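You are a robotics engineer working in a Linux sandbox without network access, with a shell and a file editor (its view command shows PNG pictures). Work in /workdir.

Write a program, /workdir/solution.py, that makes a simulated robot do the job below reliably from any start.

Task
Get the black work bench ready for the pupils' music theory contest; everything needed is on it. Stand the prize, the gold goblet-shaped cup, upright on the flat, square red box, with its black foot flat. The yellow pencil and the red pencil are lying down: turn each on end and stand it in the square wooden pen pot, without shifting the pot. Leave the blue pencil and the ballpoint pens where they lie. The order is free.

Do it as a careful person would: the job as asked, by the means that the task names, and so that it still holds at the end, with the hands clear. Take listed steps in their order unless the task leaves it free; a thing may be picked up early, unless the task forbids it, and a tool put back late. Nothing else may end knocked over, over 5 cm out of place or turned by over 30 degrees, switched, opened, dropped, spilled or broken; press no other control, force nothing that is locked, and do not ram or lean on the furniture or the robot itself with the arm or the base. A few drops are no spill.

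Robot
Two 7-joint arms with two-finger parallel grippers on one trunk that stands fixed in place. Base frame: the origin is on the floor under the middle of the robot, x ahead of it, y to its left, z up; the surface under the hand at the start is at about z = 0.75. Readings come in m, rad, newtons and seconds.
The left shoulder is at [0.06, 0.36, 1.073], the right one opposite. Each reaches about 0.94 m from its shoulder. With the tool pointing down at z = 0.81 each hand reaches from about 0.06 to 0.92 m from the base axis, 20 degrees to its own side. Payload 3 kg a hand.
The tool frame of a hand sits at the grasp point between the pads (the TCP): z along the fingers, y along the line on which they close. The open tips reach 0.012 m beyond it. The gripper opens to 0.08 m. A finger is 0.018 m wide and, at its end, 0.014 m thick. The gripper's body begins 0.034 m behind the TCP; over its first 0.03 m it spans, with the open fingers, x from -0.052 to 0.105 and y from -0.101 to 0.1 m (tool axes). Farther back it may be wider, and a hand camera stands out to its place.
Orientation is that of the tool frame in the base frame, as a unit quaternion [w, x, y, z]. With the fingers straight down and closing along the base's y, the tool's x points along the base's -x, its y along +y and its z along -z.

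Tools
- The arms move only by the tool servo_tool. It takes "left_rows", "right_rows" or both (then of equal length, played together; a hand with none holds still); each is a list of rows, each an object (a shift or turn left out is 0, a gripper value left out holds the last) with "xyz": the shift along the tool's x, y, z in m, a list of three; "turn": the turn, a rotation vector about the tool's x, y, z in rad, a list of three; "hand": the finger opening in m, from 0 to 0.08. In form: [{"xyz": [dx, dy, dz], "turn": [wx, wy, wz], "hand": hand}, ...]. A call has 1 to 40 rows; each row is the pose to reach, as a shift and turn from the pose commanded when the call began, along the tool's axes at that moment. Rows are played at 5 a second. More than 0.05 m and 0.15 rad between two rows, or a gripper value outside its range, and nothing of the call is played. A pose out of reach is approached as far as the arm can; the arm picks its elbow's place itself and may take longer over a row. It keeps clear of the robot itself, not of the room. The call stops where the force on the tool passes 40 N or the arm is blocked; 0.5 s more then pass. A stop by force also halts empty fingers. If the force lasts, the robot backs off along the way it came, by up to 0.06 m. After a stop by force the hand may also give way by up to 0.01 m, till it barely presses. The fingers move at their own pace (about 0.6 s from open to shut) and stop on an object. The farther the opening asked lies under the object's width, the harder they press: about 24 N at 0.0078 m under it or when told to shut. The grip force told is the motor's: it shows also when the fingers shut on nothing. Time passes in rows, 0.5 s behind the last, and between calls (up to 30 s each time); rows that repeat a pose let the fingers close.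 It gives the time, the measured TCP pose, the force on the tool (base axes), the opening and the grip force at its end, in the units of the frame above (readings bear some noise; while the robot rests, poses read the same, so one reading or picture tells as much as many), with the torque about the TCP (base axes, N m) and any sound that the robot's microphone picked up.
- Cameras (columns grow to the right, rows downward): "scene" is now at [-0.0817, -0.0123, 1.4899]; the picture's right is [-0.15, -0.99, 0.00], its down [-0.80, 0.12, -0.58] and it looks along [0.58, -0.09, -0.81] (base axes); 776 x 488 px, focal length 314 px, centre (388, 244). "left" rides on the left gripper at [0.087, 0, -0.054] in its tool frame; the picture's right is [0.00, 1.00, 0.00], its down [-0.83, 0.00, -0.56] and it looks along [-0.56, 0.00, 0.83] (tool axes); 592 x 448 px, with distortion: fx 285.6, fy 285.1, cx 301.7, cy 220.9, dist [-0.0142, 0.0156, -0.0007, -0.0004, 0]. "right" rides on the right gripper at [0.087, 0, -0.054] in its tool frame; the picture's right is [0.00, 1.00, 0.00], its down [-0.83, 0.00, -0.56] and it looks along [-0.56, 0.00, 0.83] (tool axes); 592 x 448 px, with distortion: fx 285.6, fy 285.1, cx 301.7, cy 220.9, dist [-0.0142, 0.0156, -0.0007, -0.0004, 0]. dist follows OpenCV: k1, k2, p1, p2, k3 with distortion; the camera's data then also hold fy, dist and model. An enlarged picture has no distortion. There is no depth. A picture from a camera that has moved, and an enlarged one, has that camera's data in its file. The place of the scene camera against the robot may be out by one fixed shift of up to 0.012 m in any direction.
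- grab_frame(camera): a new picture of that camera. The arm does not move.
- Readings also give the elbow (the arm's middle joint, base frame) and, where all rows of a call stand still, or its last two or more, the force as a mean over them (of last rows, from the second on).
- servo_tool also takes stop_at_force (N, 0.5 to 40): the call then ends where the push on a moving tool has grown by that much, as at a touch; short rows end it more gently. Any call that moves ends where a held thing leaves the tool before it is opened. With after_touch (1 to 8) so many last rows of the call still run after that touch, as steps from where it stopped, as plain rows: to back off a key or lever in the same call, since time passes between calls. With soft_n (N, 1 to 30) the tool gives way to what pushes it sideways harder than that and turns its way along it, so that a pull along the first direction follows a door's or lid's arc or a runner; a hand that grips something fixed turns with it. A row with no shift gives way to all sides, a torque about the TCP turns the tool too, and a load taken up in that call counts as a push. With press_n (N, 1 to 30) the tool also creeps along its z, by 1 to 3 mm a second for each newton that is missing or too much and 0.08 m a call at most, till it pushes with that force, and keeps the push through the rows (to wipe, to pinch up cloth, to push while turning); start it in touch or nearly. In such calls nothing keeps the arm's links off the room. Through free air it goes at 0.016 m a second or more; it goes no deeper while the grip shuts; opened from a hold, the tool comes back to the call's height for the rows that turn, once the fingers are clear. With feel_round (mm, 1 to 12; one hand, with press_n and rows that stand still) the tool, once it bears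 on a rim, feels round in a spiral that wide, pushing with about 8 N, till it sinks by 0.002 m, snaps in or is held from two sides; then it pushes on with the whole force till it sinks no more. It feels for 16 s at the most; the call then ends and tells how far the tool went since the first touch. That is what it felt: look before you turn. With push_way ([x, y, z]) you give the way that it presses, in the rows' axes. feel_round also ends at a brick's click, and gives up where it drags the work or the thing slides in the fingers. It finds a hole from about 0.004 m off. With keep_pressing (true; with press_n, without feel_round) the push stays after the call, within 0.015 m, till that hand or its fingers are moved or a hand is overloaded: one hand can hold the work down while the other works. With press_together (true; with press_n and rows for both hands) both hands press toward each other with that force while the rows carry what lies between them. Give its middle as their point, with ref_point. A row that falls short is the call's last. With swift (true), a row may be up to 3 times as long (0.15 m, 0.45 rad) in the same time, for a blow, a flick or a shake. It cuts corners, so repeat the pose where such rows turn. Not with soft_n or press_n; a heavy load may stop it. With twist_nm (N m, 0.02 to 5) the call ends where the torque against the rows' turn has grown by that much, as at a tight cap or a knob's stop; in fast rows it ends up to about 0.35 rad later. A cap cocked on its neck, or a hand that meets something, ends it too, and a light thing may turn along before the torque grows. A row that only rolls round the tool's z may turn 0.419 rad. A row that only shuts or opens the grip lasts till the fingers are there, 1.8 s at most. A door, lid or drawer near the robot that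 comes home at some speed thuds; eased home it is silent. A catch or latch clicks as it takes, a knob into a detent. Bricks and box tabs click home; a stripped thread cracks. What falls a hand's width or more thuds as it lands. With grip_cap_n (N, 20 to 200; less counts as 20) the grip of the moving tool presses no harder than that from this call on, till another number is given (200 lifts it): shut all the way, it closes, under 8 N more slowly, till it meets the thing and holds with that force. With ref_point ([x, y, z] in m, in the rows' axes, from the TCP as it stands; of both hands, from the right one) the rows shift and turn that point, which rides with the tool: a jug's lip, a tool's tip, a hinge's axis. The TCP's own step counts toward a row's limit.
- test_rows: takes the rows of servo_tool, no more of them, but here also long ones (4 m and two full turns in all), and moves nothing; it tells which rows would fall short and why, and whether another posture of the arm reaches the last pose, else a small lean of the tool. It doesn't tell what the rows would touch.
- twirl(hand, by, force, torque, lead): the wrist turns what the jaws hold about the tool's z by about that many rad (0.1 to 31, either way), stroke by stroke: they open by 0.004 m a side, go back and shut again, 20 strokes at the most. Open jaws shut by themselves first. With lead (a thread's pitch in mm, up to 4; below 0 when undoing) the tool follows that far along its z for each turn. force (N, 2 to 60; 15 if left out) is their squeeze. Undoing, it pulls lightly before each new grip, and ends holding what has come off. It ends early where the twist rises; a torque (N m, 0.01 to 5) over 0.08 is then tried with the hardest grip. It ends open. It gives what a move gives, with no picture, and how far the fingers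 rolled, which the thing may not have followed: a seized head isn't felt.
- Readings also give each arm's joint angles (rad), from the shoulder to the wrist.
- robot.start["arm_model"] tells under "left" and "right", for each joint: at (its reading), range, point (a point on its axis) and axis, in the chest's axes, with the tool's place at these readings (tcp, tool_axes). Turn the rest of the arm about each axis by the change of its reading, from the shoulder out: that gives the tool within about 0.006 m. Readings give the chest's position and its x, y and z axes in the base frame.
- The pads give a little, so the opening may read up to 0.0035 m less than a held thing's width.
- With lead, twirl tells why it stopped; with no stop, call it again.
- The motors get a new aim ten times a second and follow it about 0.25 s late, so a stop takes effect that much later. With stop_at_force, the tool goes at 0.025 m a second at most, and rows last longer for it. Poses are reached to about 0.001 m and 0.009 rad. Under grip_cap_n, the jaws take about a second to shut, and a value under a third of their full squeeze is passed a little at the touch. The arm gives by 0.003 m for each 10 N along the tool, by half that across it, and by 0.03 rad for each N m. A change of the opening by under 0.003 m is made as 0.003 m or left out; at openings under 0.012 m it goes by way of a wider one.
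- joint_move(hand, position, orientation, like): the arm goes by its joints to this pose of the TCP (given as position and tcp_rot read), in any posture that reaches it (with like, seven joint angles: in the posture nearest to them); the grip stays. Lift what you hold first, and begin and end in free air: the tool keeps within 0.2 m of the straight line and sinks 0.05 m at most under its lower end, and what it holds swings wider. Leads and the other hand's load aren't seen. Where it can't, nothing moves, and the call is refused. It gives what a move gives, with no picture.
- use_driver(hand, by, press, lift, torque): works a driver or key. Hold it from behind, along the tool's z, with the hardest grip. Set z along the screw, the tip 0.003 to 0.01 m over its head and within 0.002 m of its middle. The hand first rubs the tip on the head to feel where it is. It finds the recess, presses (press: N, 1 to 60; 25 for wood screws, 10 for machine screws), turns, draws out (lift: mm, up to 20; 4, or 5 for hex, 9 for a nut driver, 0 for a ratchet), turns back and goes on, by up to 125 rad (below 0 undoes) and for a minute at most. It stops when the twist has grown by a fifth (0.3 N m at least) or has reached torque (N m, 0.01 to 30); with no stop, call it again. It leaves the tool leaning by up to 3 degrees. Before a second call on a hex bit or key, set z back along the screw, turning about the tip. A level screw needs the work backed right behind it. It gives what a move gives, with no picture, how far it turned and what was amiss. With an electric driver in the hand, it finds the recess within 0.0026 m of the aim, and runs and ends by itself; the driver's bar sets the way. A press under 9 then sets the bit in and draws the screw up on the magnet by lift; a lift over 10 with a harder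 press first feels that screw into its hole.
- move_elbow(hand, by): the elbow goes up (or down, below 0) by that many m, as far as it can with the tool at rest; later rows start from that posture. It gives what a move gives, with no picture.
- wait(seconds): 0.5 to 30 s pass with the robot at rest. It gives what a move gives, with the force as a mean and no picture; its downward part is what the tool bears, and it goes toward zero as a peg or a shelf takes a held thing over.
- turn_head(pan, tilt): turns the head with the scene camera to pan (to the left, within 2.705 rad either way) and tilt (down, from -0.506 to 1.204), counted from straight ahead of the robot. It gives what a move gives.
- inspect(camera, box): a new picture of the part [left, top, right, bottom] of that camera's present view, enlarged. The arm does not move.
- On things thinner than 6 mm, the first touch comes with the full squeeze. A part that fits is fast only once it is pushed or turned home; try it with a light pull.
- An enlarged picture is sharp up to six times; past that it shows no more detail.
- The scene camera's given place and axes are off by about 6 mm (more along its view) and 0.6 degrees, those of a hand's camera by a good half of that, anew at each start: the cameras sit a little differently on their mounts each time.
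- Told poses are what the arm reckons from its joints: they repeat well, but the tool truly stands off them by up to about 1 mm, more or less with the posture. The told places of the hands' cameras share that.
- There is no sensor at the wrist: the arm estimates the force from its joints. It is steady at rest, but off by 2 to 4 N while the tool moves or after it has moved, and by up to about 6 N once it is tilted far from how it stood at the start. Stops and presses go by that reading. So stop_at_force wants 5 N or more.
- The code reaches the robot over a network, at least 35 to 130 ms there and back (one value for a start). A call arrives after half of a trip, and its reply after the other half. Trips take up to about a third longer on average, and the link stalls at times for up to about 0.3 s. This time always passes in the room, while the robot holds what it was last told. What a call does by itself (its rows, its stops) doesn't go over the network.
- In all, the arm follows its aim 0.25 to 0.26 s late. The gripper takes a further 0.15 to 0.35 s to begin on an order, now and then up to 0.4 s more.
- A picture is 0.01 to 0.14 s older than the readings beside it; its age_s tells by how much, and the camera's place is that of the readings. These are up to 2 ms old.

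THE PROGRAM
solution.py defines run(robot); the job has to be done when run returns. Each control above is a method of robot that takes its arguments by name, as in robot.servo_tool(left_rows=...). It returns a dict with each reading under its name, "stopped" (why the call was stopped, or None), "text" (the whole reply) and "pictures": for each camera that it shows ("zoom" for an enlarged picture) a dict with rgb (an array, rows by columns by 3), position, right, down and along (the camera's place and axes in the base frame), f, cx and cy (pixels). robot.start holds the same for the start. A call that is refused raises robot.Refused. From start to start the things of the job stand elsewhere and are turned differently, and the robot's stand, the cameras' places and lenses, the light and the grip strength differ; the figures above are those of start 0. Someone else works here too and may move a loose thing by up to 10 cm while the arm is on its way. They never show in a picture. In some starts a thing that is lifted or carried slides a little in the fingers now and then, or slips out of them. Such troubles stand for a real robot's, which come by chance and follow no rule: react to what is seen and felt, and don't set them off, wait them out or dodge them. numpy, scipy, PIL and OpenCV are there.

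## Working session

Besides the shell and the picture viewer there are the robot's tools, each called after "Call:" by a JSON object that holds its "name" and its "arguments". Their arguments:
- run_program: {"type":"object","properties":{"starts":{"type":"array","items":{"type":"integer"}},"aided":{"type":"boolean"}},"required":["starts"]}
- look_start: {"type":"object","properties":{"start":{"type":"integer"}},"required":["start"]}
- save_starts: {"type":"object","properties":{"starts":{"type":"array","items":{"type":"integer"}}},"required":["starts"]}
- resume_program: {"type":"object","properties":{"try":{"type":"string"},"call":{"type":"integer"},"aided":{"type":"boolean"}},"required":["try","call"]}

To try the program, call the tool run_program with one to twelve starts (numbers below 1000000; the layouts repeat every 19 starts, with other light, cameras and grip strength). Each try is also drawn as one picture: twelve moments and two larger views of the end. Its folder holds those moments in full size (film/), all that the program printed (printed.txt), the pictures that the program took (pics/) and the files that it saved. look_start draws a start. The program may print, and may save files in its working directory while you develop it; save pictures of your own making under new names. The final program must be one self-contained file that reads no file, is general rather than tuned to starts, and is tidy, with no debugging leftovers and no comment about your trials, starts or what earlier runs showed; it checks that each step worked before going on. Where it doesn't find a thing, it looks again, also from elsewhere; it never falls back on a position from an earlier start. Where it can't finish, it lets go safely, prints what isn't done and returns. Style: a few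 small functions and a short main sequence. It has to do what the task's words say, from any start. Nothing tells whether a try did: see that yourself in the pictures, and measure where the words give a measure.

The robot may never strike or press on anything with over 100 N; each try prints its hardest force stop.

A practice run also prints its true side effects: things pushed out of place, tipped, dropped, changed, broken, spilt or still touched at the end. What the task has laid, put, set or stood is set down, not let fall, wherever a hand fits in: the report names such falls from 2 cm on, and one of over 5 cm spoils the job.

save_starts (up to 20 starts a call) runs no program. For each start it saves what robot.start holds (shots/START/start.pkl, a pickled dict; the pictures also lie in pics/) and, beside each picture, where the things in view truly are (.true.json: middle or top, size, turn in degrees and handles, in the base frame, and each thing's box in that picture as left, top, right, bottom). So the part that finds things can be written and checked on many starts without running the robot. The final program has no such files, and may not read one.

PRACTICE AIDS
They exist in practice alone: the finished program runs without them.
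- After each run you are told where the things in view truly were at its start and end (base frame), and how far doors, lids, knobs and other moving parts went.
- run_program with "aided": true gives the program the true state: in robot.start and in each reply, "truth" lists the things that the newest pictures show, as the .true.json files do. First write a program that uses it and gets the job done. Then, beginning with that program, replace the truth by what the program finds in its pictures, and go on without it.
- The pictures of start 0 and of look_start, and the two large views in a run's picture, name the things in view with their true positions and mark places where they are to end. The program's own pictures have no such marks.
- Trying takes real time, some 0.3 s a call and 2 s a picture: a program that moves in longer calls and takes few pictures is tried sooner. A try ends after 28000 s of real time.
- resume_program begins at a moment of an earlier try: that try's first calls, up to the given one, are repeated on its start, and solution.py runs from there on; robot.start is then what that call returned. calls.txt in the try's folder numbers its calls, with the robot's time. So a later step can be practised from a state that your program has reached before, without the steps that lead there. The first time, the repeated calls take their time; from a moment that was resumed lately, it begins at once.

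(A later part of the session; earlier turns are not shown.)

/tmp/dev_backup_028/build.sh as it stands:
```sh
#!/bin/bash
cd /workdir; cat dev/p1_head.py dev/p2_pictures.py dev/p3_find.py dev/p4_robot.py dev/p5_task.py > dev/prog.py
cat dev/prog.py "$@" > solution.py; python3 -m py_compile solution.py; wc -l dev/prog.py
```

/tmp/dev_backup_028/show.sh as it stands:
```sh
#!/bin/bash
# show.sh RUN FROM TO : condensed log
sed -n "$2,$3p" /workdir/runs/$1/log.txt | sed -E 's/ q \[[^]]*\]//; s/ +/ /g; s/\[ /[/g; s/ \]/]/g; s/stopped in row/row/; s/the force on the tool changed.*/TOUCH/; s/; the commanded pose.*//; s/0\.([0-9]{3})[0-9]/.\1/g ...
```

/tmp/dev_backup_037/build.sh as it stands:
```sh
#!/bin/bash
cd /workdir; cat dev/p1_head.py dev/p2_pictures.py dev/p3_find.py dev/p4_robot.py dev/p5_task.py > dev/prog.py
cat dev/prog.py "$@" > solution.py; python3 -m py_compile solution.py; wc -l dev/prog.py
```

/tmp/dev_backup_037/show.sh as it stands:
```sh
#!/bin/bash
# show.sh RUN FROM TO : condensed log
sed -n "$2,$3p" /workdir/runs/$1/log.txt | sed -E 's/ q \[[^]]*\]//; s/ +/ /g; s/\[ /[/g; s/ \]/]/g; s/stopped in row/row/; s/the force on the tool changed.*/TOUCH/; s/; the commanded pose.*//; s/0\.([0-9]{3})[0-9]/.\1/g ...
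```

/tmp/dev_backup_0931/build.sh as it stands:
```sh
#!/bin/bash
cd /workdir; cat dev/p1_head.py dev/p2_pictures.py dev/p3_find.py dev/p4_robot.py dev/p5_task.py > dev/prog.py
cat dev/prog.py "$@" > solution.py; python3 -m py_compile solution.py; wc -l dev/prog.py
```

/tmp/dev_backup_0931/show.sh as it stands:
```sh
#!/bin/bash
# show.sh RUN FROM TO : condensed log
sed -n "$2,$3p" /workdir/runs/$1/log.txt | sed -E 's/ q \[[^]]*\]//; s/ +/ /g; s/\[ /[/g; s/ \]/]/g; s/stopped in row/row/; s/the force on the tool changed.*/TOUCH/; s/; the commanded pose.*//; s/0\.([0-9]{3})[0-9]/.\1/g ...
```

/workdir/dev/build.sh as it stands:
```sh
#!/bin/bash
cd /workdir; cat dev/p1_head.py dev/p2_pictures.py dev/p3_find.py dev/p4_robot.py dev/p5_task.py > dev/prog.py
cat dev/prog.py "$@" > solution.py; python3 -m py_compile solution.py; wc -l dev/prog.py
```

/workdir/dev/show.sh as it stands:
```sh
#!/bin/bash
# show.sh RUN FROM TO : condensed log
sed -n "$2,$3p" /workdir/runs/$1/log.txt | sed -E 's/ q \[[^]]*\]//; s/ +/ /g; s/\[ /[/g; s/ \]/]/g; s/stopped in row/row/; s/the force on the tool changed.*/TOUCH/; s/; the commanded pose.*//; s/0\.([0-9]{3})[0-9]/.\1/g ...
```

```bash
cd /workdir; grep -n "NONE" runs/038_start39/log.txt | head; dev/show.sh 038_start39 18 60 | grep -v "box\|cup\|yellow\|test"; grep -n " l 2 .* w 0.0 \| l 2[0-9] .*7 $" runs/038_start20/log.txt | cut -c1-110 | head -20
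```

```text
68:     see 20 red NONE 0/155/12
 see 8 red [.769 .216 .754] lean 90 hd -2 149/165/162/167/171/0/149/145/-16 ERR [10. -1. 0.] -2/30 1.5s
24 53.8 r 11 [0.669 -.110 1.1412] [89.8 -0. 0.2] F [-0.4, 1.0, -0.6] w 0.08 0.0 
39 56.3 l 2 [.660 .360 1.1301] [-90.2 4.8 0.3] F [1.5, -0.5, 0.2] w .019 0.1 
40 60.9 l 20 [.799 .214 .903] [-2.3 -8.1 -0.4] F [1.5, -1.0, 1.1] w .019 0.0 
 see 11 red [.769 .214 .755] lean 90 hd 179 40/135/159 ERR [9. -3. 2.] -2/30 0.4s
 see 11 pot [.589 .127 0.795] yaw 0.8 35/0/59 ERR [-0. -3. 0.] 0/0 0.1s
44 62.9 l 3 [.799 .213 .903] [-1.2 -8.3 0.] F [1.6, 0.0, 1.0] w .019 0.1 
45 68.5 l 23 [.799 .214 .802] [-1.7 -7.7 0.2] F [-0.1, 0.5, 2.0] w .019 0.0 7 
 see 14 red [.769 .214 .756] lean 89 hd 179 60/127/113 ERR [10. -3. 2.] -2/30 0.4s
 see 14 pot [.589 .127 0.795] yaw 1.1 34/0/60 ERR [-0. -3. 0.] 0/0 0.1s
49 70.5 l 3 [.800 .213 .802] [-0.5 -8. 0.2] F [0.5, 0.2, 1.5] w .019 0.1 
50 73.2 l 10 [.799 .213 .763] [-0.4 -8.1 -0.3] F [0.8, 1.1, 1.7] w .019 0.4 7 
51 74.5 l 2 [.799 .213 .763] [-0.4 -8. -0.3] F [0.7, 0.7, 1.0] w .006 40.6 
53 75.8 l 3 [.799 .214 .785] [-0.4 -8. -0.3] F [0.1, 0.2, 0.3] w .006 40.8 
54 80.6 l 21 [0.558 .165 .971] [-93.3 85.6 3.1] F [0.1, -1.8, -1.0] w .006 40.7 
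 see 17 red [.558 .155 .941] lean 5 hd 125 113/100/160 ERR [-1. 2. 8.] 127/92 0.4s
 see 17 pot [.589 .127 0.795] yaw 1.5 32/0/74 ERR [-0. -3. 0.] 0/0 0.1s
59 82.8 l 3 [.558 0.165 .973] [-90.2 84.4 3.1] F [0.2, -1.6, -1.7] w .006 40.9 
60 87.9 l 21 [.557 .165 .883] [-90. 84.4 3.] F [0.2, -2.4, -0.7] w .006 41.0 7 
61 90.0 l 29 [.558 .166 .873] [-90. 84.7 3.] F [-0.1, -3.0, -0.1] w .006 40.9 7 row 8 (left hand): TOUCH
62 91.0 l 23 [.557 .166 .873] [-89.9 84.6 3.] F [-0.1, -2.8, -0.5] w .006 40.8 7 row 3 (left hand): TOUCH
63 92.4 l 2 [.557 .166 .873] [-89.9 84.6 3.] F [-0.1, -3.0, -0.9] w .011 0.0 
64 93.7 l 2 [.557 .166 .873] [-89.9 84.6 3.] F [-0.1, -3.0, -1.0] w .035 0.1 
65 95.5 l 6 [.557 0.226 .879] [-89.9 84.6 3.] F [1.3, -2.2, -0.4] w .035 0.1 
66 98.2 l 11 [0.557 .225 1.1191] [-89.9 84.6 3.] F [-0.3, -2.7, -0.9] w .035 0.0 
67 101.6 l 0 [.660 .359 1.1299] [-89.9 5.2 -0.2] F [-0.4, -0.3, 0.9] w .035 0.1 
```

```bash
cd /workdir; dev/show.sh 038_start20 1 700 | grep -v "box\|cup\|yellow\|test\| r [0-9]\|1\.1[0-9]*\]" > /tmp/l20.txt; grep -n "left the tool\|TOUCH" /tmp/l20.txt | cut -c1-60 | head -14
```

```text
19:60 91.0 l 29 [.556 0.169 .874] [-75. 85.2 2.4] F [1.8, 0.
20:61 92.2 l 23 [.556 .169 .874] [-75. 85.2 2.3] F [1.7, -0.
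37:90 133.5 l 25 [0.553 .168 .999] [-0.2 -39.6 -0.3] F [2.7,
53:133 207.2 l 25 [.548 .170 .978] [-1.5 -25.1 -0.7] F [2.0,
74:183 295.9 l 29 [.553 .174 .892] [-75. 78.2 2.] F [1.5, -1
75:184 297.1 l 11 [.553 .173 .892] [-75. 78.2 1.9] F [0.9, -
104:230 370.2 l 40 [.553 .168 1.0242] [-58.7 -35. -0.2] F [2
125:283 456.9 l 29 [.558 .160 .892] [105.1 16. -2.4] F [0.2,
126:284 458.1 l 10 [.558 .160 .892] [105.1 15.9 -2.3] F [1.0
148:319 514.9 l 29 [.557 .159 .881] [105. -45.8 -3.2] F [0.3
149:320 516.1 l 10 [.557 .159 .881] [104.9 -45.6 -3.2] F [0.
170:355 572.1 l 29 [.558 .158 .882] [105.1 -47.6 -2.4] F [0.
171:356 573.3 l 10 [.558 .158 .882] [105.1 -47.6 -2.4] F [0.
191:393 631.3 l 29 [0.558 .159 .882] [105.2 -46.5 -2.6] F [0
```

```bash
cd /workdir; sed -n 84,125p /tmp/l20.txt; echo; dev/show.sh 038_start1 1 700 | grep -v "box\|cup\|yellow\| r [0-9]\|1\.1[0-9]*\]" > /tmp/l1.txt; grep -n "left the tool" /tmp/l1.txt | cut -c1-40
```

```text
204 323.2 l 4 [.552 .168 1.0227] [-54.8 -34.7 -0.3] F [2.0, -1.1, -0.5] w .019 0.1 
205 328.9 l 23 [.552 .168 .920] [-55.3 -35.2 -0.] F [1.7, -0.4, 1.0] w .019 0.0 7 
 see 68 red [0.559 .158 .824] lean 11 hd 121 48/158/131 ERR [2. -4. -10.] -50/91 0.2s
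 see 68 pot [.590 .131 0.795] yaw 91.3 62/38/58 ERR [-0. 1. 0.] 1/0 0.1s
209 331.0 l 3 [.552 .167 0.921] [-59.3 -34.8 0.] F [2.5, -0.7, 0.5] w .019 0.1 
210 333.7 l 10 [.553 .168 .881] [-59.2 -34.8 0.] F [3.6, -2.1, 1.0] w .019 0.0 7 
211 335.2 l 2 [.553 .168 .881] [-59.2 -34.8 0.] F [3.2, -2.0, 1.2] w 0.008 29.8 
213 337.1 l 6 [.553 .167 .993] [-59.2 -34.8 0.] F [2.6, -0.4, -2.2] w .006 29.6 
214 342.9 l 26 [.556 .163 1.0004] [104.8 -49.1 -2.] F [0.2, -0.6, -0.1] w .006 30.0 
 see 71 red [0.564 .150 .904] lean 8 hd 123 156/163/136 ERR [1. -3. -22.] -61/88 0.3s
 see 71 pot [.590 .130 0.795] yaw 91.2 84/70/61 ERR [-0. 0. 0.] 1/0 0.1s
219 345.2 l 3 [0.557 .162 1.0187] [104.8 -49.1 -2.] F [1.6, 0.3, -0.4] w .006 30.2 
220 346.4 l 3 [.556 .165 1.0388] [105.2 -45.2 -1.5] F [0.9, -0.2, 2.0] w .006 30.3 
 see 74 red [.560 0.159 .943] lean 4 hd 129 148/164/132 ERR [0. -1. -22.] -53/90 0.3s
 see 74 pot [.590 .130 0.795] yaw 91.3 84/76/63 ERR [-0. 0. 0.] 1/0 0.1s
225 348.7 l 3 [.555 .165 1.0387] [105.2 -44.7 -1.6] F [0.4, -0.3, 3.3] w .006 30.2 
226 353.8 l 21 [.556 .164 .948] [105.2 -44.8 -2.1] F [0.5, -0.3, 2.8] w .006 29.8 7 
227 360.2 l 29 [.556 .164 .909] [104.6 -45.1 -2.6] F [0.5, -0.2, 4.5] w .006 30.3 7 
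228 362.4 l 8 [.557 .164 1.0651] [104.7 -45.1 -2.5] F [0.2, -0.2, 0.2] w .006 30.2 
229 368.2 l 26 [.553 .168 1.0642] [-58.8 -34.9 -0.2] F [2.2, -1.9, -1.0] w .006 30.6 
230 370.2 l 40 [.553 .168 1.0242] [-58.7 -35. -0.2] F [2.3, -1.3, 0.6] w 0.0 23.1 7 row 8 (left hand): the held thing left the tool
231 371.4 l 2 [.553 .168 1.0242] [-58.7 -35. -0.2] F [2.0, -0.9, 0.9] w .011 0.0 
232 372.8 l 2 [.553 .168 1.0242] [-58.7 -35. -0.2] F [2.0, -0.9, 0.8] w 0.036 0.0 
CAL {'left': [2, -4, 3, 3, -7, -9], 'right': [1, -1, -6, 2, -3, 3], 'scene': [14, -7, -7, -3, 4, -14]}
 see 83 pot [.590 .130 0.795] yaw 181.6 79/64/68/62/53/43/41/40/85 0.2s
 see 83 red [.559 .160 .823] lean 10 hd 99 63/103/81/76/60/49/76/21/80 ERR [-0. -1. -12.] -74/97 1.7s
262 427.6 l 30 [.558 0.171 1.029] [99.1 9.7 -0.] F [0.3, -0.3, 0.3] w .019 0.0 
 see 86 red [.559 .162 .825] lean 7 hd 107 80/163/145 ERR [-0. 0. -10.] -74/97 0.3s
 see 86 pot [.590 .130 0.795] yaw 270.9 85/49/55 ERR [-0. 0. 0.] 1/0 0.1s
266 429.9 l 4 [.556 .170 1.0299] [107.3 10.1 -0.1] F [2.0, -0.1, 0.6] w .019 0.1 
267 435.4 l 22 [.556 .170 .930] [107.3 10.1 -0.1] F [1.5, 0.2, 0.2] w .019 0.1 7 
 see 89 red [.559 .162 .826] lean 6 hd 109 42/170/115 ERR [-0. 1. -8.] -74/97 0.3s
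 see 89 pot [.590 .129 0.795] yaw 361.1 71/47/58 ERR [-0. -0. 0.] 1/0 0.1s
271 437.6 l 3 [.557 .170 .930] [108.6 10.2 0.3] F [2.3, -0.1, -0.3] w .019 0.1 
272 440.2 l 10 [.557 .169 .892] [109. 9.6 0.1] F [0.3, -1.2, 1.6] w .019 0.0 7 
273 441.6 l 2 [.557 .169 .892] [109. 9.6 0.1] F [0.3, -1.0, 1.7] w 0.008 29.8 
276 444.7 l 3 [.557 .161 1.0079] [105.3 12.8 -2.] F [1.2, 0.1, -0.7] w 0.008 30.3 
 see 92 red [.560 .157 .938] lean 7 hd 120 107/160/117 ERR [1. -1. -12.] -58/93 0.3s
 see 92 pot [0.591 .130 0.795] yaw 451.2 84/46/60 ERR [0. 1. 0.] 1/0 0.1s
281 447.2 l 3 [.557 0.16 1.0133] [104.8 15.4 -2.7] F [0.8, -0.4, -1.9] w 0.008 30.0 
282 452.3 l 21 [0.558 .159 .921] [105.1 16. -2.4] F [1.3, -0.1, -0.2] w 0.008 30.3 7 
283 456.9 l 29 [.558 .160 .892] [105.1 16. -2.4] F [0.2, -0.2, -0.4] w 0.008 30.1 7 row 20 (left hand): TOUCH

101:167 257.0 l 6 [0.549 .171 .974] [-47
231:361 555.4 l 24 [.549 .167 .999] [-25
```

```bash
cd /workdir; dev/build.sh; cp solution.py /tmp/solution_final_b.py; cp -r dev /tmp/dev_backup_038; awk 'length>120' solution.py; python3 -m pyflakes solution.py 2>&1 | head; grep -n "open(\|truth\|pickle" solution.py
```

```text
928 dev/prog.py
python3.13: No module named pyflakes
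```

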